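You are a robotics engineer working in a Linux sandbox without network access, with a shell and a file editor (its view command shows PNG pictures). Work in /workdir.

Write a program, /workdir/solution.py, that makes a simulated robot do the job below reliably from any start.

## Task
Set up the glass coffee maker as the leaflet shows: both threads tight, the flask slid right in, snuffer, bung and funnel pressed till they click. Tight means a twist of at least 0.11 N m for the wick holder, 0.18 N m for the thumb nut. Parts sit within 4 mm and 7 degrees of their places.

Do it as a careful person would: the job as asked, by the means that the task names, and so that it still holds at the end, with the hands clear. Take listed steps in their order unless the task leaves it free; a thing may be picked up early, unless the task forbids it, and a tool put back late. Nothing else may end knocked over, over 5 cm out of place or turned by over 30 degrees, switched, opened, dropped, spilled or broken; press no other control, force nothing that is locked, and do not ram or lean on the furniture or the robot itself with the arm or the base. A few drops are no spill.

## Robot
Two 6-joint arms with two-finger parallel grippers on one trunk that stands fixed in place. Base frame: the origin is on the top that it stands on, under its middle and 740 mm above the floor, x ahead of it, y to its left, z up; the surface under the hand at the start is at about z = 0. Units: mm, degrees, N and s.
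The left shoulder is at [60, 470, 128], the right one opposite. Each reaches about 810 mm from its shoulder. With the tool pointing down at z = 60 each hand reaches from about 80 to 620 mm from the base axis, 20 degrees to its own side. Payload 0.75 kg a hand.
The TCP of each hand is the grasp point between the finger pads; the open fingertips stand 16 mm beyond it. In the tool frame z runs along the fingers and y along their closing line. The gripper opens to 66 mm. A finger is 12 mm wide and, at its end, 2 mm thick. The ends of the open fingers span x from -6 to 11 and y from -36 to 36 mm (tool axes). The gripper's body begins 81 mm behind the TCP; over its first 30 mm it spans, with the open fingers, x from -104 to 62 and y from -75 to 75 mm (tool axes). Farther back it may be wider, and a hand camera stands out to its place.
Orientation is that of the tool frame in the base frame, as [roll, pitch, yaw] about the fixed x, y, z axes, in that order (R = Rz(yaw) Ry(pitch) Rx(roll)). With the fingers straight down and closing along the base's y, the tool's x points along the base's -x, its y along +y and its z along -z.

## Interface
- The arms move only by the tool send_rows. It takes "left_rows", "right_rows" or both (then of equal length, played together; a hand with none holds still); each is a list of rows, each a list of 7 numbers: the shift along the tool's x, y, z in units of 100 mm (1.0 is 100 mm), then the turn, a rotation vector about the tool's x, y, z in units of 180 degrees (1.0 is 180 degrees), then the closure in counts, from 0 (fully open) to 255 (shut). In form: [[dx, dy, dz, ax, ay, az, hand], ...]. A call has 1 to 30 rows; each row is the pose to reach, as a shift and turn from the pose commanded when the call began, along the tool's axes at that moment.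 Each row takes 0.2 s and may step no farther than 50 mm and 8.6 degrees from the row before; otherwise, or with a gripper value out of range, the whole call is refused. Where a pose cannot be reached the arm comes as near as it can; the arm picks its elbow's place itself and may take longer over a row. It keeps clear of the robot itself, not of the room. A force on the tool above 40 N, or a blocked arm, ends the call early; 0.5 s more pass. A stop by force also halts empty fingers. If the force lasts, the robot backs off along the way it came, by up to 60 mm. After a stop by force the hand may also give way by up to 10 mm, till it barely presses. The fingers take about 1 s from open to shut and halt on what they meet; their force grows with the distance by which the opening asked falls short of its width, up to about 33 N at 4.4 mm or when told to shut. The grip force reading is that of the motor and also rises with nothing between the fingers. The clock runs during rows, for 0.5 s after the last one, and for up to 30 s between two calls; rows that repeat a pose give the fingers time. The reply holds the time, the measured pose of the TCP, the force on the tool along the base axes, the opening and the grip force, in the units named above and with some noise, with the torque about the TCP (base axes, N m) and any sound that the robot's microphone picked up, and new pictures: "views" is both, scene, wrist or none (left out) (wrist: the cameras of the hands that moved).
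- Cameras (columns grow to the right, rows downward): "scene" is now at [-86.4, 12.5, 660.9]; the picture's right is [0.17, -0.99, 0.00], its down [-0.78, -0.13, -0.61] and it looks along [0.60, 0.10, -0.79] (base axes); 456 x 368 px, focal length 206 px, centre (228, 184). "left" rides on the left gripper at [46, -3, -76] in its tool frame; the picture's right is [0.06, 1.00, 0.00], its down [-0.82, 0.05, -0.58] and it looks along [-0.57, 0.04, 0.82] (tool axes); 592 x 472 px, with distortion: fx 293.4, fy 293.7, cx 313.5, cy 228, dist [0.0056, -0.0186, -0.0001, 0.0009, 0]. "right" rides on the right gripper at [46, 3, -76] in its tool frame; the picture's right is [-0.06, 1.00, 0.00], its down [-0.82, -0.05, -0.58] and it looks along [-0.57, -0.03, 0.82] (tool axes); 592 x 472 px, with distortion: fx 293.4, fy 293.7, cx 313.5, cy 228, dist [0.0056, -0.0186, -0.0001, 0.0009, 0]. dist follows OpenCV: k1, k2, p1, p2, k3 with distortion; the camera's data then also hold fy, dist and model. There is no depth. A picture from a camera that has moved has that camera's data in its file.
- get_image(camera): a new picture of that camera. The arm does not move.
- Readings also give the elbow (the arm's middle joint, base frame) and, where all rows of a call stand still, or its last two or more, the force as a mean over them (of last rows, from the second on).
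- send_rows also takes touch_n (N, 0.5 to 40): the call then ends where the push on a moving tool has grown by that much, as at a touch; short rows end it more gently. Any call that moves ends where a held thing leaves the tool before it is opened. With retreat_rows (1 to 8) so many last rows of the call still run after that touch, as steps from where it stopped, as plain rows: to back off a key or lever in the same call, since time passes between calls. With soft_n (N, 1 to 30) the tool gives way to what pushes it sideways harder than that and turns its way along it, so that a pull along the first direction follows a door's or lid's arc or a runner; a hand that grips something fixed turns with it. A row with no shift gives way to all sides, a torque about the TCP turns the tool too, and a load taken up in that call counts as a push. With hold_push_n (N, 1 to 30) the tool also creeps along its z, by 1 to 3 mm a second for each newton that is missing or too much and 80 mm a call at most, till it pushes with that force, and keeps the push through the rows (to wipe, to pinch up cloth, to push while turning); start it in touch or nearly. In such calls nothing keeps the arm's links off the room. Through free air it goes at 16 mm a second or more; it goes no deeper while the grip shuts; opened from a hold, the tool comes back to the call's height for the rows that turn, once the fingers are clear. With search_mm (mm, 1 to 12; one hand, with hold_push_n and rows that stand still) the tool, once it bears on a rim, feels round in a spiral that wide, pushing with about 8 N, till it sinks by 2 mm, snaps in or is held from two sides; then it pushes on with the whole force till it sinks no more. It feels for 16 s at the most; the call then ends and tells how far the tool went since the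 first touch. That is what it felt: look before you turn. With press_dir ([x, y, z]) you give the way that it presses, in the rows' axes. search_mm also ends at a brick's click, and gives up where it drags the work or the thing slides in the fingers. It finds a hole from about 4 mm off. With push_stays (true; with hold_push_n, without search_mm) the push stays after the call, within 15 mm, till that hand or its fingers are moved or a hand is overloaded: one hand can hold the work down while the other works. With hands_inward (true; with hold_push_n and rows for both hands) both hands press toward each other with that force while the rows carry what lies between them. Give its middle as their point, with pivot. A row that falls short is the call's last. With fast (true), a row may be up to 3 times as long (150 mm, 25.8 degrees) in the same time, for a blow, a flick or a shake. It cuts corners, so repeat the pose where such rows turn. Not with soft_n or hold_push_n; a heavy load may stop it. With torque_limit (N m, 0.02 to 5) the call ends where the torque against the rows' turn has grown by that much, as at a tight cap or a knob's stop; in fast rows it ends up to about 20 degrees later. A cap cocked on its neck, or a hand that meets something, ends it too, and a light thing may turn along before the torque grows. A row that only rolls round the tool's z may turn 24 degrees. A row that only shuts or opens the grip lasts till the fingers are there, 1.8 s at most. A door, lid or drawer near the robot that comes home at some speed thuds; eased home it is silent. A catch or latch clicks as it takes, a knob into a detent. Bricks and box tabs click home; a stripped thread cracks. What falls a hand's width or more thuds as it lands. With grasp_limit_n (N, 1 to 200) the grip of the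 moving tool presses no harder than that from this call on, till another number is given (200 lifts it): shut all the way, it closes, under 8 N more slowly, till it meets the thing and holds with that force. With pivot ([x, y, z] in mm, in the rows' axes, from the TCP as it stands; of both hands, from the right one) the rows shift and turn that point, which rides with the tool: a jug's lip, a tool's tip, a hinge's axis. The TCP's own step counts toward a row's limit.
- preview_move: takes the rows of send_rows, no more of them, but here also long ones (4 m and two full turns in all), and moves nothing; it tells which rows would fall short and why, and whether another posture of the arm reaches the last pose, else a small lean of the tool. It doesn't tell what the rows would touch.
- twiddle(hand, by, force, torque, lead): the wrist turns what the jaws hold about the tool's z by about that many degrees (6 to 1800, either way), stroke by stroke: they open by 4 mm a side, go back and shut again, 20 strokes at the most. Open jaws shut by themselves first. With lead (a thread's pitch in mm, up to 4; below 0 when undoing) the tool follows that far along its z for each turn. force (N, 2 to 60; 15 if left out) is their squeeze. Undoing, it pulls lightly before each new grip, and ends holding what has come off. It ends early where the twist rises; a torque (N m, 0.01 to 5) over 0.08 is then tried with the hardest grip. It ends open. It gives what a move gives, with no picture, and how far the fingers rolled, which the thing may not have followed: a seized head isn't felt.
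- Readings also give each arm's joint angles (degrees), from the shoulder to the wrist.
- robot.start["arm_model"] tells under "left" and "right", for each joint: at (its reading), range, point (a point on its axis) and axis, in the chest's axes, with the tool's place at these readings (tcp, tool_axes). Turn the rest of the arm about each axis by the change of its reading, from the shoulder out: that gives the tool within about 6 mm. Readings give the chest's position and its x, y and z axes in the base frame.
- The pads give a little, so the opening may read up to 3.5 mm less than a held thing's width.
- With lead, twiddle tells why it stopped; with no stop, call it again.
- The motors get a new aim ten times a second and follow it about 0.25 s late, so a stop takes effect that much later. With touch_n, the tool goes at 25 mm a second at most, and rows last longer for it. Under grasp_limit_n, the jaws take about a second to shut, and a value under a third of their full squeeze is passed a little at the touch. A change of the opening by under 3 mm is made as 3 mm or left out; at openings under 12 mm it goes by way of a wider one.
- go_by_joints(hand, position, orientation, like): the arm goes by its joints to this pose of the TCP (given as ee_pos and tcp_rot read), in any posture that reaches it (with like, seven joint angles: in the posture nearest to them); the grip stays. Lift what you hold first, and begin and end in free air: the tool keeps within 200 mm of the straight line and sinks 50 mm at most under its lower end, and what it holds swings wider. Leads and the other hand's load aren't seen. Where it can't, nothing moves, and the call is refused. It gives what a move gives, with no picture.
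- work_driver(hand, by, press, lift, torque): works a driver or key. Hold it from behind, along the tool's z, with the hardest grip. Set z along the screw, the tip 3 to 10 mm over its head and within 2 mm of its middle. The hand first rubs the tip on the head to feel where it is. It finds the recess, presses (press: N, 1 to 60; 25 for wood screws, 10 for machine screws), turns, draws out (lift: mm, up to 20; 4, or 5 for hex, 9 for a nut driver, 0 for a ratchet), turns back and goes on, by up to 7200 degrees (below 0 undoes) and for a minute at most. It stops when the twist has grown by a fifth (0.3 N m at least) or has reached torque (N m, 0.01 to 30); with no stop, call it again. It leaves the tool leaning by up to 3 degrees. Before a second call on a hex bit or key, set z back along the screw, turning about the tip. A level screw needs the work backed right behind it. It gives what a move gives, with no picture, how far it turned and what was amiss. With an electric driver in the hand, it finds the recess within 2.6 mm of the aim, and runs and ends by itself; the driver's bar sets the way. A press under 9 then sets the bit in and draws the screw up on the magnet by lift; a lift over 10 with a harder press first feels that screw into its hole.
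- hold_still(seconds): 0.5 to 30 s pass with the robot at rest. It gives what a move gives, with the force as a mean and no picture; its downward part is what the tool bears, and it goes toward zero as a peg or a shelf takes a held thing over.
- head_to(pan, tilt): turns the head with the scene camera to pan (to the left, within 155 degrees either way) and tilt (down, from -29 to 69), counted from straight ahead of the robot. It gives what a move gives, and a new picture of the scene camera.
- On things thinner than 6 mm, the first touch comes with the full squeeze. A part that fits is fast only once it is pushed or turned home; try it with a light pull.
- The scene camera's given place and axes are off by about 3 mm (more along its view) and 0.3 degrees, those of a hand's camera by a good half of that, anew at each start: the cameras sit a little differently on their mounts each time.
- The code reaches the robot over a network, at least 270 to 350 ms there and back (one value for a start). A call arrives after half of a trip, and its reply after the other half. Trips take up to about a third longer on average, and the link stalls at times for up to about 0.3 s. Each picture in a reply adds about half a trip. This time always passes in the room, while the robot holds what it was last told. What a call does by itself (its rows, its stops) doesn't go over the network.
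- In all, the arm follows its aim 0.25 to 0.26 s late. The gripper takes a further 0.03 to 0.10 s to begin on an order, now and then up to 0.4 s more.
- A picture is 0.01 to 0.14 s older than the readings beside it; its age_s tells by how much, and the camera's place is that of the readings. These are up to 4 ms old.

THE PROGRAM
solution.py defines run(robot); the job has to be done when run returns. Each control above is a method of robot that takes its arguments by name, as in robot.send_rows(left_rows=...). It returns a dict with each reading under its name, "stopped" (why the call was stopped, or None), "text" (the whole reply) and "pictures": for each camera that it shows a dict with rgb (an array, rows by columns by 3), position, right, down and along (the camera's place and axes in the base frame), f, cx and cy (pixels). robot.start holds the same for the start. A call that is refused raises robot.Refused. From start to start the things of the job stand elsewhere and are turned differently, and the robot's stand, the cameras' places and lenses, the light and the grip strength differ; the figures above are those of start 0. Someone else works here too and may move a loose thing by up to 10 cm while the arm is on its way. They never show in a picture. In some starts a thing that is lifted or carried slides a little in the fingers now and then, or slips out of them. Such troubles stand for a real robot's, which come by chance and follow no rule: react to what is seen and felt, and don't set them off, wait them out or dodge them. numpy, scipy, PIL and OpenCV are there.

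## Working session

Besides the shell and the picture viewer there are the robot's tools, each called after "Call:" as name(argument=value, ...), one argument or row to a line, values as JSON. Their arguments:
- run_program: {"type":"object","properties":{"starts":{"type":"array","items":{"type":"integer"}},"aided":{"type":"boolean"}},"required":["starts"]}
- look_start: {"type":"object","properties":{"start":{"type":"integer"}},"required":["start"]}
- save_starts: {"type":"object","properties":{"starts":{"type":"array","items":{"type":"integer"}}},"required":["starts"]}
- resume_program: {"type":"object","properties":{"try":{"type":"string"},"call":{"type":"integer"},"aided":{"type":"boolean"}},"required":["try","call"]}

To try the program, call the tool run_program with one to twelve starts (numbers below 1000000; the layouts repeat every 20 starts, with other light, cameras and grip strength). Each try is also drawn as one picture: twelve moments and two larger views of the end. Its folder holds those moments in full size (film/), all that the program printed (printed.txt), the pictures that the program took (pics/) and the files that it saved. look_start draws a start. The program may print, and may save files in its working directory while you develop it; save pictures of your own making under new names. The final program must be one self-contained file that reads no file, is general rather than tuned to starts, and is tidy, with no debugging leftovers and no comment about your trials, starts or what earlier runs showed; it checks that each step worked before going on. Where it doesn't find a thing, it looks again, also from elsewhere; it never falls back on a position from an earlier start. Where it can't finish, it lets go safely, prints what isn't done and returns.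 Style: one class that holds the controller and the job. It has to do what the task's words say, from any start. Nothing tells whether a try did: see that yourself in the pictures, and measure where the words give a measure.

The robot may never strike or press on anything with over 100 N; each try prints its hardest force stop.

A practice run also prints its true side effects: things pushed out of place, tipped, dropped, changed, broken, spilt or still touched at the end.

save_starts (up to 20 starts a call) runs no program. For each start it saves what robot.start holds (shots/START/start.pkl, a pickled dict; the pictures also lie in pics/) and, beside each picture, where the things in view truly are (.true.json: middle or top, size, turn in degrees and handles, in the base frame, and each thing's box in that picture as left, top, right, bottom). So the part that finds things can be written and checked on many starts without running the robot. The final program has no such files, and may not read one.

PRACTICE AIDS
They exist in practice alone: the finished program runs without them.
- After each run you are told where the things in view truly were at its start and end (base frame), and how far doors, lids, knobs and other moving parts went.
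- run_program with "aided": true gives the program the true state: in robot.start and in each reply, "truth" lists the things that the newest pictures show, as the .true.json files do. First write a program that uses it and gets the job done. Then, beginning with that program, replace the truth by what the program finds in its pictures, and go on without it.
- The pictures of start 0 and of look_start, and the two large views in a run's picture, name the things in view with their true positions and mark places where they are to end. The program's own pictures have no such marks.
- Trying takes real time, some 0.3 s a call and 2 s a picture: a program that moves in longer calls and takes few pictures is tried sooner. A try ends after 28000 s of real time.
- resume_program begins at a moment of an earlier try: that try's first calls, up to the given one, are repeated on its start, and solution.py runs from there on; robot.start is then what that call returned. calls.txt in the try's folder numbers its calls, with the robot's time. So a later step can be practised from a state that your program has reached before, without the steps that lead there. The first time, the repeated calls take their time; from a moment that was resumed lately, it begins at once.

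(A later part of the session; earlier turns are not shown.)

View /workdir/pics/a.png

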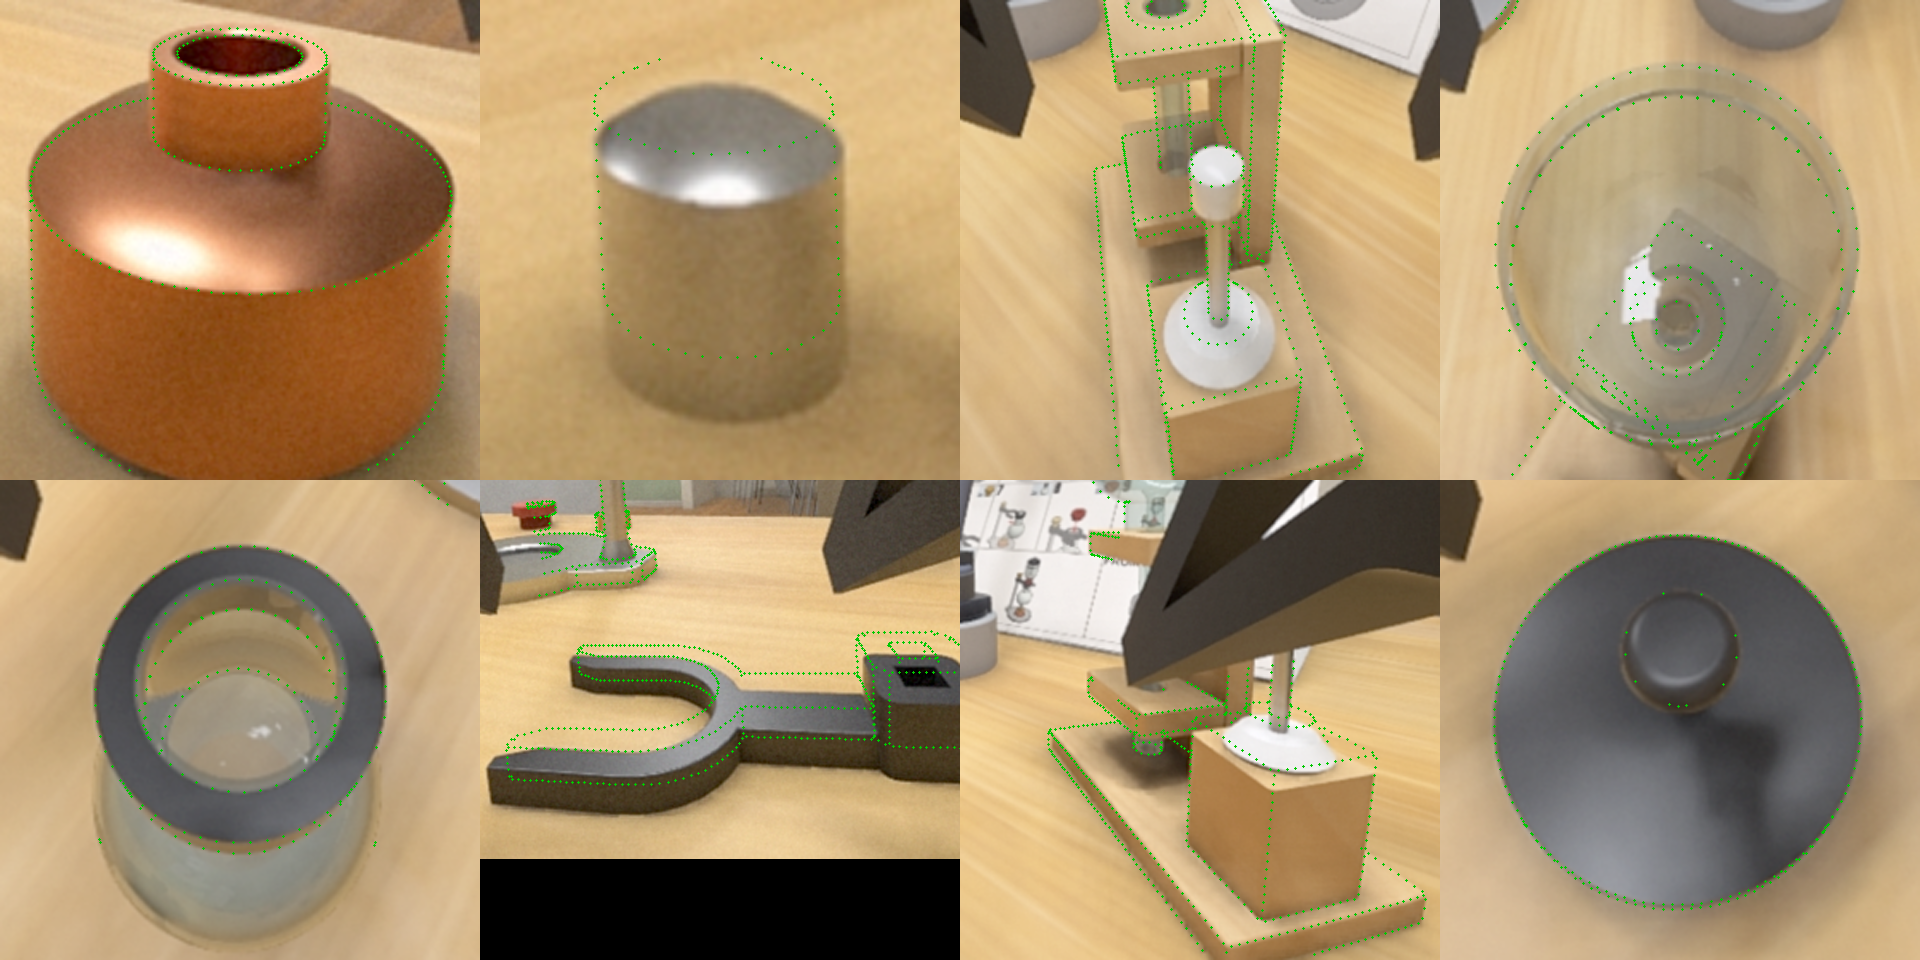

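```bash
cd /workdir; ls; ls dev runs; wc -l dev/*.py
```

```text
dev
pics
runs
shots
solution.py
start0
tab.py
dev:
an1.py
an2.py
an3.py
an4.py
base0.py
bp.py
cal.pkl
cal0.py
cal1.py
dev
kin.py
kin0.py
mot0.py
ov.py
pics
runs
show.py
vis0.py
zoom.py

runs:
002_start1
003_start17
004_start1
005_start1
006_start1
   12 dev/an1.py
   11 dev/an2.py
   20 dev/an3.py
    7 dev/an4.py
   28 dev/base0.py
   25 dev/bp.py
   72 dev/cal0.py
   61 dev/cal1.py
   62 dev/kin.py
   16 dev/kin0.py
  225 dev/mot0.py
   13 dev/ov.py
   13 dev/show.py
  119 dev/vis0.py
    8 dev/zoom.py
  692 total
```

```bash
cd /workdir; cat dev/mot0.py
```

```text
import numpy as np, cv2, pickle
from scipy.spatial.transform import Rotation

HANDS = ("left", "right")
UPPER_ARM = np.array([59.55, 0.0, 300.0])
FOREARM, HAND_LENGTH = 300.0, 199.8
JOINT_LOW = np.array([-175.0, -104, 2, -175, -105, -175])
JOINT_HIGH = np.array([175.0, 70, 178, 175, 126, 175])
FRICTION = np.array([0.42, 0.53, 0.55, 0.05, 0.1, 0.35])
UP = np.array([0.0, 0, 1])

def turn(axis, degrees):
    a = np.radians(np.asarray(degrees, float))
    i, j = (axis + 1) % 3, (axis + 2) % 3
    m = np.zeros(a.shape + (3, 3))
    m[..., axis, axis] = 1
    m[..., i, i] = m[..., j, j] = np.cos(a)
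    m[..., j, i] = np.sin(a)
    m[..., i, j] = -np.sin(a)
    return m

def wrap(a): return (np.asarray(a) + 180) % 360 - 180

def axes_of(pose):
    pose = np.asarray(pose, float)
    return turn(2, pose[..., 3]) @ turn(0, pose[..., 4]) @ turn(1, 180 - pose[..., 5])

def pose_of(p, R):
    heading, bank, pitch = Rotation.from_matrix(R).as_euler("ZXY", degrees=True)
    return np.array([*p, heading, bank, wrap(180 - pitch)])

def forward(shoulder, q):
    base = turn(2, q[0]); upper = base @ turn(1, q[1]); fore = upper @ turn(1, q[2])
    R = fore @ turn(2, q[3]) @ turn(1, q[4]) @ turn(2, q[5])
    return shoulder + upper @ UPPER_ARM + fore[:, 2] * FOREARM + R[:, 2] * HAND_LENGTH, R

def inverse(shoulder, p, R):
    w = p - R[..., 2] * HAND_LENGTH - shoulder
    r = np.hypot(w[..., 0], w[..., 1])
    upper = np.linalg.norm(UPPER_ARM)
    offset = np.arctan2(UPPER_ARM[0], UPPER_ARM[2])
    c = (r ** 2 + w[..., 2] ** 2 - upper ** 2 - FOREARM ** 2) / (2 * upper * FOREARM)
    bend = np.arccos(np.clip(c, -1, 1))
    q0 = np.degrees(np.arctan2(w[..., 1], w[..., 0]))
    q1 = np.degrees(np.arctan2(r, w[..., 2]) - np.arctan2(FOREARM * np.sin(bend), upper + FOREARM * np.cos(bend)) - offset)
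    q2 = np.degrees(bend + offset)
    m = np.swapaxes(turn(2, q0) @ turn(1, q1 + q2), -1, -2) @ R
    q3 = np.degrees(np.arctan2(m[..., 1, 2], m[..., 0, 2]))
    q4 = np.degrees(np.arccos(np.clip(m[..., 2, 2], -1, 1)))
    q5 = np.degrees(np.arctan2(m[..., 2, 1], -m[..., 2, 0]))
    return np.stack([q0, q1, q2, q3, q4, q5], -1)

def follow(q, start):
    """Continue the wrist's posture from start along a run of joint solutions."""
    q = np.vstack([start, q])
    flip = np.cumsum(np.r_[0, np.abs(wrap(np.diff(q[:, 3]))) > 90]) % 2 == 1
    q[flip, 3] += 180; q[flip, 4] *= -1; q[flip, 5] += 180
    return (start + np.cumsum(wrap(np.diff(q, axis=0)), axis=0))

def hand_balls(gap):
    b = []
    for s in (-1, 1):
        y = gap / 2
        b += [(2, s*(y+2), 11, 6), (2, s*(y+4), -2, 8), (1, s*(y+6), -18, 11)]
        for x in (-1, 1):
            b += [(8*x, s*(y+9), -38, 12), (10*x, s*(y+12), -62, 14)]
            b += [(8*x, s*yy, z, 15) for yy in (20, 42, 63) for z in (-96,)]
        b += [(-72, s*8, -120, 19), (-92, s*8, -104, 20), (-102, s*8, -122, 19)]
    b += [(48, 0, -80, 15), (28, 0, -88, 13), (0, 0, -100, 22), (-45, 0, -125, 20), (0, 0, -130, 36), (0, 0, -165, 34), (0, 0, -200, 38)]
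    return np.array(b, float)

class Job:
    def __init__(self, robot):
        self.robot = robot; self.last = robot.start
        chest = np.array(robot.start["chest position"])
        self.shoulder = {h: np.round(chest + robot.start["arm_model"][h]["point"][1]) for h in HANDS}
        self.closure = {h: 0 for h in HANDS}
        self.gap = {h: 66.0 for h in HANDS}
        self.slack = {h: np.zeros(6) for h in HANDS}
        self.aim = {h: forward(self.shoulder[h], self.joints(h) - self.sag(self.joints(h))) for h in HANDS}
        self.posts = np.zeros((0, 5)); self.blocks = []
        self.rng = np.random.default_rng(0)
        self.log = []

    def joints(self, h):
        q = np.array(self.last[h + "_joint angles"])[[0, 1, 3, 4, 5, 6]] * ([-1, 1, 1, -1, 1, -1] if h == "left" else 1)
        p, R = self.reading(h)
        fine = follow(inverse(self.shoulder[h], p, R)[None], q)[0]
        return np.where(np.abs(fine - q) < 0.08, fine, q)

    def reading(self, h):
        return np.array(self.last[h + "_ee_pos"]), Rotation.from_euler("xyz", self.last[h + "_tcp_rot"], degrees=True).as_matrix()

    def sag(self, q):
        return np.array([0, .67, .6, 0, 0, 0])

    def balls(self, h, poses, q):
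        R = axes_of(poses); b = hand_balls(self.gap[h])
        hand = poses[:, None, :3] + b[:, :3] @ np.swapaxes(R, 1, 2)
        s = self.shoulder[h]
        elbow = s + turn(2, q[:, 0]) @ turn(1, q[:, 1]) @ UPPER_ARM
        knee = s + (turn(2, q[:, 0]) @ turn(1, q[:, 1]))[..., 2] * 300
        wrist = poses[:, :3] - R[..., 2] * HAND_LENGTH
        t = np.linspace(0.1, 1, 10)[None, :, None]
        fore = wrist[:, None] + t * (elbow - wrist)[:, None]
        upper = s + t * (knee - s)[:, None]
        return np.concatenate([hand, fore, upper], 1), np.r_[b[:, 3], [36]*5, [30]*4, 42, [45], [30]*8, 42]

    def clearance(self, h, poses, q):
        c, r = self.balls(h, poses, q)
        n = len(r) - 20
        d = c[..., 2] - r + 8
        d[:, :n][:, r[:n] < 12] += 10
        def post(c, P):
            e = np.hypot(c[..., None, 0] - P[:, 0], c[..., None, 1] - P[:, 1]) - P[:, 2]
            v = np.maximum(P[:, 3] - c[..., None, 2], c[..., None, 2] - P[:, 4])
            return (np.hypot(np.maximum(e, 0), np.maximum(v, 0)) + np.minimum(np.maximum(e, v), 0)).min(-1)
        mast = [(0, 0, 45, 0, 90)] + [(-z * 0.14, 0, 30, z, z + 100) for z in range(0, 700, 100)]
        d = np.minimum(d, post(c, np.vstack([self.posts, mast])) - r)
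        for N, o in self.blocks:
            d = np.minimum(d, (c @ N.T - o).max(-1) - r)
        bases = np.array([(*s[:2], rr, 0, z) for s in self.shoulder.values() for rr, z in ((105, 20), (72, 100), (60, 165))])
        d[:, :n] = np.minimum(d[:, :n], post(c[:, :n], bases) - r[:n])
        own = np.linalg.norm(c[:, :n, None] - c[:, None, -10:], axis=-1) - r[-10:]
        d[:, :n] = np.minimum(d[:, :n], own.min(-1) - r[:n])
        o = HANDS[h == "left"]
        oc, orad = self.balls(o, pose_of(*self.reading(o))[None], self.joints(o)[None])
        from scipy.spatial.distance import cdist
        d = np.minimum(d, (cdist(c.reshape(-1, 3), oc[0]) - orad).min(-1).reshape(d.shape) - r - 5)
        return d.min(1)

    @staticmethod
    def room(q):
        low = JOINT_LOW + [0, 0, 16, 0, 0, 0]
        return np.minimum(q - low, JOINT_HIGH - q).min(-1)

    def usable(self, h, pose, margin=8):
        q = inverse(self.shoulder[h], pose[None, :3], axes_of(pose[None]))
        return self.room(q)[0] > 6 and self.clearance(h, pose[None], q)[0] > margin

    @staticmethod
    def sample(way, mm=15, deg=5):
        out = [way[:1]]
        for a, b in zip(way, way[1:]):
            n = int(max(np.linalg.norm(b[:3] - a[:3]) / mm, np.linalg.norm(b[3:] - a[3:]) / deg)) + 1
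            out.append(a + (b - a) * (np.arange(1, n + 1) / n)[:, None])
        return np.vstack(out)

    def passable(self, h, way, q0, margin):
        poses = self.sample(way)
        q = follow(inverse(self.shoulder[h], poses[:, :3], axes_of(poses)), q0)
        if np.abs(np.diff(q, axis=0)).max() > 20 or self.room(q).min() < min(3, self.room(q[0]) - 0.5):
            return False
        if q[-1, 4] < 0 and abs(q[-1, 3]) > 90: return False
        d = self.clearance(h, poses, q)
        need = np.minimum(margin, np.minimum(d[0] - 1 + 0.2 * np.linalg.norm(poses[:, :3] - poses[0, :3], axis=1),
                                             d[-1] - 1 + 0.2 * np.linalg.norm(poses[:, :3] - poses[-1, :3], axis=1)))
        return bool((d >= need).all())

    def plan(self, h, goal, margin=20):
        start, q0 = pose_of(*self.reading(h)), self.joints(h)
        goal = np.array(goal, float)
        for batch in range(12):
            ways = []
            for k in range(150):
                end = goal.copy()
                end[3] = start[3] + wrap(goal[3] - start[3])
                if k % 3 == 2: end[3] -= 360 * np.sign(end[3] - start[3])
                a, b, m = start.copy(), end.copy(), (start + end) / 2
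                if batch or k > 2:
                    size = self.rng.uniform(0.2, 1)
                    for e in (a, b):
                        e[2] += self.rng.uniform(0, 250) * size
                        e[:3] -= axes_of(e)[:, 2] * self.rng.uniform(0, 60)
                    m = (a + b) / 2 + self.rng.normal(size=6) * [90, 90, 70, 30, 0, 20] * size * min(2, batch / 2 + .2)
                ways.append(np.array([start, a, m, b, end]))
            ways.sort(key=lambda w: np.linalg.norm(np.diff(w, axis=0) * [1, 1, 1, 2, 2, 2], axis=1).sum())
            for way in ways:
                if self.passable(h, way, q0, margin): return way
        return None

    def call(self, name, **kw):
        self.last = getattr(self.robot, name)(**kw)
        d = dict(self.last); d['aim'] = dict(self.aim); d['call'] = name; self.log.append(d)
        return self.last

    def rows(self, h, frames, **kw):
        p0, R0 = self.aim[h]
        rows = [[*map(float, R0.T @ (p - p0) / 100), *map(float, Rotation.from_matrix(R0.T @ R).as_rotvec() / np.pi), self.closure[h]] for p, R in frames]
        self.aim[h] = frames[-1]
        r = self.call("send_rows", **{h + "_rows": rows}, **kw)
        self.log[-1]['hand'] = h
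        if r["stopped"] or "out of reach" in r["text"]:
            print(h, 'irregular', r["stopped"], [l for l in r['text'].split('\n') if 'reach' in l])
            self.aim[h] = forward(self.shoulder[h], self.joints(h) - self.sag(self.joints(h)))
            self.log[-1]['odd'] = True
            return False
        return True

    def travel(self, h, goal, views=None):
        way = self.plan(h, goal)
        if way is None: print('no way', h, goal); return False
        poses = self.sample(way, 30, 6)
        q = follow(inverse(self.shoulder[h], poses[:, :3], axes_of(poses)), self.joints(h))
        frames = [forward(self.shoulder[h], x - self.sag(x)) for x in q[1:]]
        frames += frames[-1:] * 2
        while frames:
            part, frames = frames[:26], frames[26:]
            if not self.rows(h, part, **({"views": views} if views and not frames else {})): return False
        return True

    def obstacles_from_truth(self, truth):
        P = []; self.blocks = []
        for t in truth:
            x, y, _ = t['centre']; R = turn(2, t['yaw']); c = np.array([x, y, 0.])
            def box(lo, hi, extra=()):
                N = np.vstack([np.eye(3), -np.eye(3)] + [e[0] for e in extra]); o = np.r_[hi, -np.array(lo), [e[1] for e in extra]]
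                N = N @ R.T; self.blocks.append((N, o + N @ c))
            if t['name'] == 'coffee maker stand':
                P += [(*(c + R[:, 0] * 15)[:2], 62, 0, 14), (*(c - R[:, 0] * 62)[:2], 12, 0, 207)]
            elif t['name'] == 'leaflet': box([-210, -97, 0], [210, 97, 265], [([0, -.89, .45], 88)])
            elif t['name'] == 'funnel holder': box([-75, -40, 0], [75, 40, 20]); box([-65, -35, 0], [10, 40, 130]); box([25, -25, 0], [75, 25, 65])
            elif t['name'] == 'flask bracket': box([-58, -28, 0], [58, 28, 20])
            else: P.append((x, y, t['size'][0] / 2, *t['foot_top_z']))
        self.posts = np.array(P)
```

```bash
cd /workdir; cat dev/vis0.py; cat dev/cal1.py
```

```text
import sys; sys.path.insert(0,'dev')
from mot0 import *
def arc(cx,cy,r,a0,a1,n):
    a=np.radians(np.linspace(a0,a1,n)); return list(zip(cx+r*np.cos(a),cy+r*np.sin(a)))
def box(x0,x1,y0,y1,z0,z1): return ('prism',[(x0,y0),(x1,y0),(x1,y1),(x0,y1)],z0,z1)
def mirror(h): return h+[(x,-y) for x,y in h[::-1]]
P0=dict(sh=12,rr=27.5,rz=6,D=74,pr=6,cr=11,cz0=175,cz1=178,sq=4.5,sqz=195,tr=2.5,lw0=23,lw1=15,fr=10,fz=22,
 bz1=21,bz2=27,bn=10.5,bi=7.5, wz=14,wr=5,wz2=21,wk=3.4, sz=16, nz=11,nr=9,nz2=21.5, uz=14,ur=15,uh=8.5,
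 fc=38,fn=19,cr_=26,c0=112,c1=125,ci=19, l0=6,l1=9,l2=14,ls=4,k0=25,kr=9,lp=30,
 h0=-58,hw=13,h1=-32,hx=-45,hs=5,aw=8,bt=8,fi=20,fx=29,
 fb=221,f0=146,f1=172,nk=13,tb=6.5,k1=117,kw=6.5,d0=66,d1=75,dr=11,rs=2.5,
 b1=12,px0=-52,px1=-8,py0=-26,py1=24,p0=118,p1=130,q0=40,q1=52,w1=34,kx0=28,kx1=68,ky0=-20,ky1=20,kz=66)
def shapes(p):
    g=type('g',(),p); D=g.D
    a=np.degrees(np.arcsin(g.lw0/62)); top=np.degrees(np.arccos(g.fn/40)); b=np.degrees(np.arcsin(g.aw/28))
    return {
 'coffee maker stand':[('prism',mirror(arc(0,0,62,2,180-a,40)+[(-88,g.lw1),(-92,g.lw1-5)]),0,g.sh),
    ('pit',(0,0),[(0,g.rz),(g.rr,g.rz),(g.rr,g.sh),(0,g.sh)]),
    ('lathe',(-D,0),[(0,g.sh),(g.fr,g.sh),(g.pr,g.fz),(g.pr,g.cz0),(g.cr,g.cz0),(g.cr,g.cz1),(0,g.cz1)]),
    box(-D-g.sq,-D+g.sq,-g.sq,g.sq,g.cz1,g.sqz),('lathe',(-D,0),[(0,g.sqz),(g.tr,g.sqz),(g.tr,207),(0,207)])],
 'spirit burner':[('lathe',(0,0),[(0,0),(26,0),(26,g.bz1),(g.bn,g.bz2),(g.bn,36),(g.bi,36),(g.bi,g.bz2),(0,g.bz2)])],
 'wick holder':[('lathe',(0,0),[(0,0),(15.3,0),(15.3,g.wz),(g.wr,g.wz),(g.wr,g.wz2),(g.wk,g.wz2+1.5),(g.wk,27),(0,27)])],
 'snuffer cap':[('lathe',(0,0),[(0,0),(9,0),(9,g.sz),(5,17.4),(0,18)])],
 'thumb nut':[('lathe',(0,0),[(0,0),(g.nr,0),(g.nr,g.nz),(13.8,g.nz),(13.8,g.nz2),(0,23)])],
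 'rubber bung':[('lathe',(0,0),[(6.5,0),(g.ur,0),(g.ur,g.uz),(21,g.uz),(21,24),(g.uh,24),(6.5,22)])],
 'coffee flask':[('glass',(0,0),[(0,0)]+arc(0,g.fc,40,-70,top,14)+[(g.fn,g.c0),(0,g.c0)]),('lathe',(0,0),[(g.ci,g.c0),(g.cr_,g.c0),(g.cr_,g.c1),(g.ci,g.c1)])],
 'funnel lid':[('lathe',(0,0),[(0,0),(g.lp,0),(g.lp,g.l0),(37,g.l0),(37,g.l1),(g.ls,g.l2),(g.ls,g.k0)]+arc(g.kr-3,g.k0+3,3,-90,0,5)+arc(g.kr-4,30,4,0,90,6)+[(0,34)])],
 'flask bracket':[('prism',mirror([(g.h1,g.hw-3),(g.h1-3,g.hw),(g.h0+3,g.hw),(g.h0,g.hw-3)]),0,20),
    ('hole',[(g.hx-g.hs,-g.hs),(g.hx+g.hs,-g.hs),(g.hx+g.hs,g.hs),(g.hx-g.hs,g.hs)],0,20),
    ('prism',mirror(arc(g.fx,0,g.fi,175,90,10)+[(50,g.fi),(58,g.fi+4),(58,28)]+arc(g.fx,0,28,90,180-b,10)+[(g.h1,g.aw)]),0,g.bt)],
 'glass funnel':[('glass',(0,0),[(0,18),(g.tb,18),(g.tb,130),(g.nk,130),(g.nk,g.f0)]+[(g.nk+(35-g.nk)*np.cos(t),g.f1+(g.f1-g.f0)*np.sin(t)) for t in np.radians(np.linspace(-75,0,7))]+[(35,235),(0,235)]),
    ('glass',(0,0),[(34.9,g.fb),(35,g.fb),(35,g.fb+.1),(34.9,g.fb+.1)])],
 'filter rod':[('lathe',(0,0),[(0,16),(g.rs,16),(g.rs,g.d0),(17,g.d0),(17,g.d0+2),(g.dr,g.d1),(g.rs,g.d1),(g.rs,g.k1),(g.kw,g.k1+2),(g.kw,133),(0,133)])],
 'funnel holder':[box(-75,75,-40,40,0,g.b1),box(g.px0,g.px1,g.py0,g.py1,g.p0,g.p1),box(g.px0,g.px1,g.py0,g.py1,g.q0,g.q1),box(g.px0,g.px1,g.py1,g.w1,g.b1,g.p1),box(g.kx0,g.kx1,g.ky0,g.ky1,g.b1,g.kz)],
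    }
def unit(v): return v/np.maximum(np.linalg.norm(v,axis=-1,keepdims=True),1e-9)
def creases(poly,lim=28):
    d=np.roll(poly,-1,0)-poly; a=np.degrees(np.arctan2(d[:,1],d[:,0])); return np.abs(wrap(a-np.roll(a,1)))>lim
def edges(shape,eye,ref=None,step=2.0):
    """points and interpretation plane normals; counts come from ref"""
    Ps=[];Ms=[]
    def line(a,b,ra,rb):
        n=max(1,int(np.linalg.norm(np.array(rb)-ra)/step)); t=(np.arange(n)+.5)[:,None]/n; a=np.array(a,float);b=np.array(b,float)
        P=a+t*(b-a); Ps.append(P); Ms.append(unit(np.cross(b-a,P-eye)))
    for s,r in zip(shape,ref or shape):
        if s[0] in('prism','hole'):
            poly=np.array(s[1],float); rp=np.array(r[1],float); cr=creases(rp); d=np.roll(rp,-1,0)-rp
            front=d[:,1]*(eye[0]-rp[:,0])-d[:,0]*(eye[1]-rp[:,1])>0
            for k in range(len(poly)):
                k2=(k+1)%len(poly)
                for z,rz in zip(s[2:],r[2:]): line([*poly[k],z],[*poly[k2],z],[*rp[k],rz],[*rp[k2],rz])
                if cr[k] or (ref is None and front[k]!=front[k-1]): line([*poly[k],s[2]],[*poly[k],s[3]],[*rp[k],r[2]],[*rp[k],r[3]])
        else:
            pr=np.array(s[2],float); rp=np.array(r[2],float); cr=creases(rp); c=np.array([*s[1],0.]); e=eye-c; rho=np.hypot(*e[:2]); ph=np.arctan2(e[1],e[0])
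            for k in range(len(pr)):
                (r0,z0),(r1,z1)=pr[k],pr[(k+1)%len(pr)]
                if cr[k] and rp[k,0]>1:
                    n=max(8,int(2*np.pi*rp[k,0]/step)); a=np.arange(n)*2*np.pi/n
                    P=np.c_[r0*np.cos(a),r0*np.sin(a),np.full(n,z0)]; Ps.append(P+c); Ms.append(unit(np.cross(np.c_[-np.sin(a),np.cos(a),0*a],P-e)))
                dd=rp[(k+1)%len(pr)]-rp[k]
                if abs(dd[1])>0.3 and rp[k,0]>0.5:
                    n=max(1,int(np.hypot(*dd)/step)); t=(np.arange(n)+.5)/n; rr=r0+t*(r1-r0); zz=z0+t*(z1-z0); nr,nz=unit(np.array([z1-z0,r0-r1]))
                    cs=(rr-nz/nr*(e[2]-zz))/rho; ok=np.abs(cs)<1
                    for sg in(-1,1):
                        a=ph+sg*np.arccos(np.clip(cs,-1,1)); P=np.c_[rr*np.cos(a),rr*np.sin(a),zz]+c; P[~ok]=np.nan
                        Ps.append(P); Ms.append(np.c_[nr*np.cos(a),nr*np.sin(a),np.full(n,nz)])
    return np.vstack(Ps),np.vstack(Ms)
def raster(poly):
    poly=np.array(poly,float); lo=poly.min(0)-2; m=np.zeros((np.ceil((poly.max(0)+2-lo)*4).astype(int))[::-1],np.uint8)
    cv2.fillPoly(m,[np.round((poly-lo)*4).astype(np.int32)],1)
    d=(cv2.distanceTransform(m,cv2.DIST_L2,3)-cv2.distanceTransform(1-m,cv2.DIST_L2,3))/4
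    return lo,d
def rasters(shape):
    return [raster(s[1]) if s[0] in('prism','hole') else raster([(-1 if r==0 else r,z) for r,z in s[2]]) for s in shape]
def depth_in(shape,ras,P):
    out=np.full(P.shape[:-1],-2.0)
    for s,(lo,d) in zip(shape,ras):
        if s[0]=='glass': continue
        if s[0] in('prism','hole'): u,v=P[...,0],P[...,1]
        else: u,v=np.hypot(P[...,0]-s[1][0],P[...,1]-s[1][1]),P[...,2]
        x=d[np.clip(((v-lo[1])*4+.5).astype(int),0,d.shape[0]-1),np.clip(((u-lo[0])*4+.5).astype(int),0,d.shape[1]-1)]
        if s[0]=='prism': x=np.minimum(x,np.minimum(P[...,2]-s[2],s[3]-P[...,2]))
        out=np.minimum(out,-x) if s[0] in('pit','hole') else np.maximum(out,x)
    return out
def cam_of(p):
    return np.array(p['position'],float),np.array([p['right'],p['down'],p['along']],float).T
def project(p,X):
    z=np.maximum(X[...,2],1e-3); x,y=X[...,0]/z,X[...,1]/z
    if 'dist' in p:
        k1,k2,p1,p2,k3=p['dist']; r2=np.minimum(x*x+y*y,2.2); k=1+r2*(k1+r2*(k2+r2*k3))
        x,y=x*k+2*p1*x*y+p2*(r2+2*x*x),y*k+p1*(r2+2*y*y)+2*p2*x*y
    return np.stack([p['f']*x+p['cx'],p.get('fy',p['f'])*y+p['cy']],-1)
def finger_mask(p):
    g=p['rgb'].max(2); m=(cv2.GaussianBlur(g,(0,0),2)<0).astype(np.uint8)
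    for poly in ([(225,160),(225,200),(130,472),(0,472),(0,220)],[(402,150),(402,185),(480,472),(592,472),(592,190)]):
        cv2.fillPoly(m,[np.array(poly,np.int32)+np.array([p['cx']-313.5,p['cy']-228]).astype(np.int32)],1)
    return cv2.dilate(m,np.ones((15,15),np.uint8))
STEPS=np.r_[1.5,2.5,np.arange(4,30,2),np.arange(30,330,4)]
def visible(S,RS,poses,P,eye):
    d=eye-P; L=np.linalg.norm(d,axis=1); d=d/L[:,None]; ok=np.isfinite(L)&(P[:,2]>-.5); P=np.nan_to_num(P); d=np.nan_to_num(d)
    Q=P[:,None]+d[:,None]*np.minimum(STEPS,np.nan_to_num(L)[:,None])[...,None]
    for n,(c,R) in poses.items():
        near=(np.hypot(Q[...,0]-c[0],Q[...,1]-c[1])<(100 if n in('coffee maker stand','funnel holder','flask bracket') else 42))
        if near.any():
            hit=np.zeros(near.shape,bool); hit[near]=depth_in(S[n],RS[n],(Q[near]-c)@R)>0.3; ok&=~hit.any(1)
    return ok
def logim(p): return cv2.GaussianBlur(np.log(p['rgb'].astype(np.float32)+25),(0,0),0.8)
def tensor(L):
    gx=cv2.Sobel(L,cv2.CV_32F,1,0)/8; gy=cv2.Sobel(L,cv2.CV_32F,0,1)/8
    a=(gx*gx-gy*gy).sum(2); b=2*(gx*gy).sum(2); m=np.hypot(a,b); k=1/(m+0.02**2)
    return a*k,b*k
def find_edges(L,uv,n,reach):
    t=np.arange(-reach-1,reach+1.01,0.5); tang=n[:,::-1]*[-1,1]; prof=0
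    for s in(-1,0,1):
        q=(uv[:,None]+s*tang[:,None]+t[None,:,None]*n[:,None]).astype(np.float32); prof=prof+cv2.remap(L,q[...,0],q[...,1],cv2.INTER_CUBIC,borderMode=cv2.BORDER_REPLICATE)/3
    g=np.linalg.norm(prof[:,2:]-prof[:,:-2],axis=2); t=t[1:-1]
    peak=(g[:,1:-1]>=g[:,2:])&(g[:,1:-1]>g[:,:-2]); sc=peak*g[:,1:-1]/(g[:,1:-1]+0.05)*np.exp(-.5*(t[1:-1]/(reach*.7))**2)
    k=sc.argmax(1)+1; i=np.arange(len(k)); a,b,c=g[i,k-1],g[i,k],g[i,k+1]
    return t[k]+.25*np.clip((a-c)/np.minimum(a-2*b+c,-1e-9),-2,2),np.where(sc.max(1)>0,b,0)
from cal0 import *
import os
SHO={'left':np.array([60.,470,128]),'right':np.array([60.,-470,128])}
def chain(h,q):
    R0=turn(2,q[0]); R1=R0@turn(1,q[1]); e=SHO[h]+R1@UPPER_ARM; R2=R1@turn(1,q[2]); w=e+R2[:,2]*FOREARM
    R3=R2@turn(2,q[3]); R=R3@turn(1,q[4])@turn(2,q[5]); p=w+R[:,2]*HAND_LENGTH
    return p,R,np.array([SHO[h],SHO[h],e,w,w,w]),np.array([R0[:,2],R0[:,1],R0[:,1],R2[:,2],R3[:,1],R[:,2]])
def torque(h,q):
    p,R,P,A=chain(h,q); ms=[(0.8,P[1]+.7*(P[2]-P[1]),1),(0.75,P[2]+.55*(P[3]-P[2]),2),(0.95,p+R@[-6,0,-110],5)]
    return np.array([sum(m*9.81e-3*A[j]@np.cross(c-P[j],-UP) for m,c,k in ms if k>=j) for j in range(6)])
NP=30
def model(v,x):
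    h,q=v['h'],v['q']; t=v.setdefault('tau',torque(h,q))
    d=x[:6]+x[6:12]*t+x[12:18]*np.tanh(t/0.05)
    p0,R0,_,_=chain(h,q); p1,R1,_,_=chain(h,q+d); c=cam_of(v['p'])
    dR=R1@R0.T; c=(p1+dR@(c[0]-p0),dR@c[1]); c=moved(c,x[18:24])
    B=Rotation.from_rotvec(np.radians(x[27:30])).as_matrix()
    return SHO[h]+B@(c[0]-SHO[h])+x[24:27],B@c[1]
def diff(a,b): return np.r_[(b[0]-a[0])@a[1],np.degrees(Rotation.from_matrix(a[1].T@b[1]).as_rotvec())]
SIG=np.r_[[3]*6,[.01,.5,1,2,2,.01],[.01,.01,.01,1,1,.01],[1.5]*3,[.2]*3,[3]*3,[.5]*3]
def fit_model(V,x,jit,SIG=SIG):
    for it in range(6):
        A=np.diag(1/SIG**2); b=-x/SIG**2
        for v in V:
            c=model(v,x); r=diff(c,v['cam']); J=np.array([diff(c,model(v,x+e*.01))/.01 for e in np.eye(NP)]).T
            W=np.linalg.inv(np.linalg.inv(v['H']+np.eye(6)*1e-4)+np.diag(np.repeat(jit,3)**2)); m=r@W@r; w=1/(1+m/12); v['m']=m; v['res']=r
            A+=w*J.T@W@J; b+=w*J.T@W@r
        x=x+np.linalg.solve(A,b)
    return x,np.sqrt(np.diag(np.linalg.inv(A)))
def fit_shapes(V,P,names,reach):
    S=shapes(P); RS={n:rasters(s) for n,s in S.items()}; K=list(P); SS=[shapes({**P,k:P[k]+.05}) for k in K]
    A=np.eye(len(K))/4.**2; b=np.zeros(len(K))
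    for v in V:
        ss=samples(v,S,RS,v['cam'],names)
        if not ss: continue
        J,r,w,G=lin(v,ss,v['cam'],reach); Js=np.zeros((len(r),len(K))); o=0
        for s in ss:
            n=s['n']; m=len(s['P']); P0_=edges(S[n],s['eye'],S[n],s['step'])[0][s['ok']]
            for k in range(len(K)):
                if repr(SS[k][n])!=repr(S[n]):
                    d=np.nan_to_num(edges(SS[k][n],s['eye'],S[n],s['step'])[0][s['ok']]-P0_)/.05; Js[o:o+m,k]=((np.clip(d,-3,3)@s['pose'][1].T@v['cam'][1])*G[o:o+m]).sum(1)
            o+=m
        w=w/4; Hc=J.T@(J*w[:,None])+np.diag(1/np.repeat((2,.5),3)**2); X=Js.T@(J*w[:,None]); Hi=np.linalg.inv(Hc)
        A+=Js.T@(Js*w[:,None])-X@Hi@X.T; b+=Js.T@(w*r)-X@Hi@(J.T@(w*r))
    d=np.linalg.solve(A,b); return {k:round(P[k]+1.3*x,2) for k,x in zip(K,d)}
if __name__=='__main__':
    V=[v for v in load('006_start1') if v['i'] not in (4,5,6,7,8,13,14,15,19,20,22,23,25,26,39,41,42)]+[v for v in load('005_start1') if v['i']>0 and (v['tag'] and v['i'] not in(14,15,19,20,23,24,25,26))]
    P=dict(P0); S=shapes(P); RS={n:rasters(s) for n,s in S.items()}; names=[n for n in S if n not in('funnel holder','glass funnel')]
    far=[v for v in V if not v['tag']]
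    for v in far:
        c0=cam_of(v['p']); c,sc=coarse(v,S,RS,c0); v['cam'],v['w'],v['H']=fit(v,S,RS,c0,c,names=names,reaches=(8,8,5,4,3,3))
    X={h:fit_model([v for v in far if v['h']==h],np.zeros(NP),(2,.5))[0] for h in HANDS}
    for it in range(5):
        for v in V:
            c0=model(v,X[v['h']]); v['cam'],v['w'],v['H']=fit(v,S,RS,c0,c0,(3,.7),names=names,reaches=(10,7,5,4,3,2) if v['tag'] else (5,4,3,2))
        for h in HANDS: X[h],sd=fit_model([v for v in V if v['h']==h],X[h],(1,.2))
        P=fit_shapes(V,P,None,6 if it<3 else 4); S=shapes(P); RS={n:rasters(s) for n,s in S.items()}
        print(it,np.mean([v['w'] for v in V]).round(3),np.median(np.abs([v['res'] for v in V]),0),flush=True)
    for h in HANDS: print(h); print(X[h].reshape(5,6))
    print(sd.reshape(5,6)); print({k:float(x) for k,x in P.items()})
    pickle.dump((V,X,P),open('dev/cal.pkl','wb'))
```

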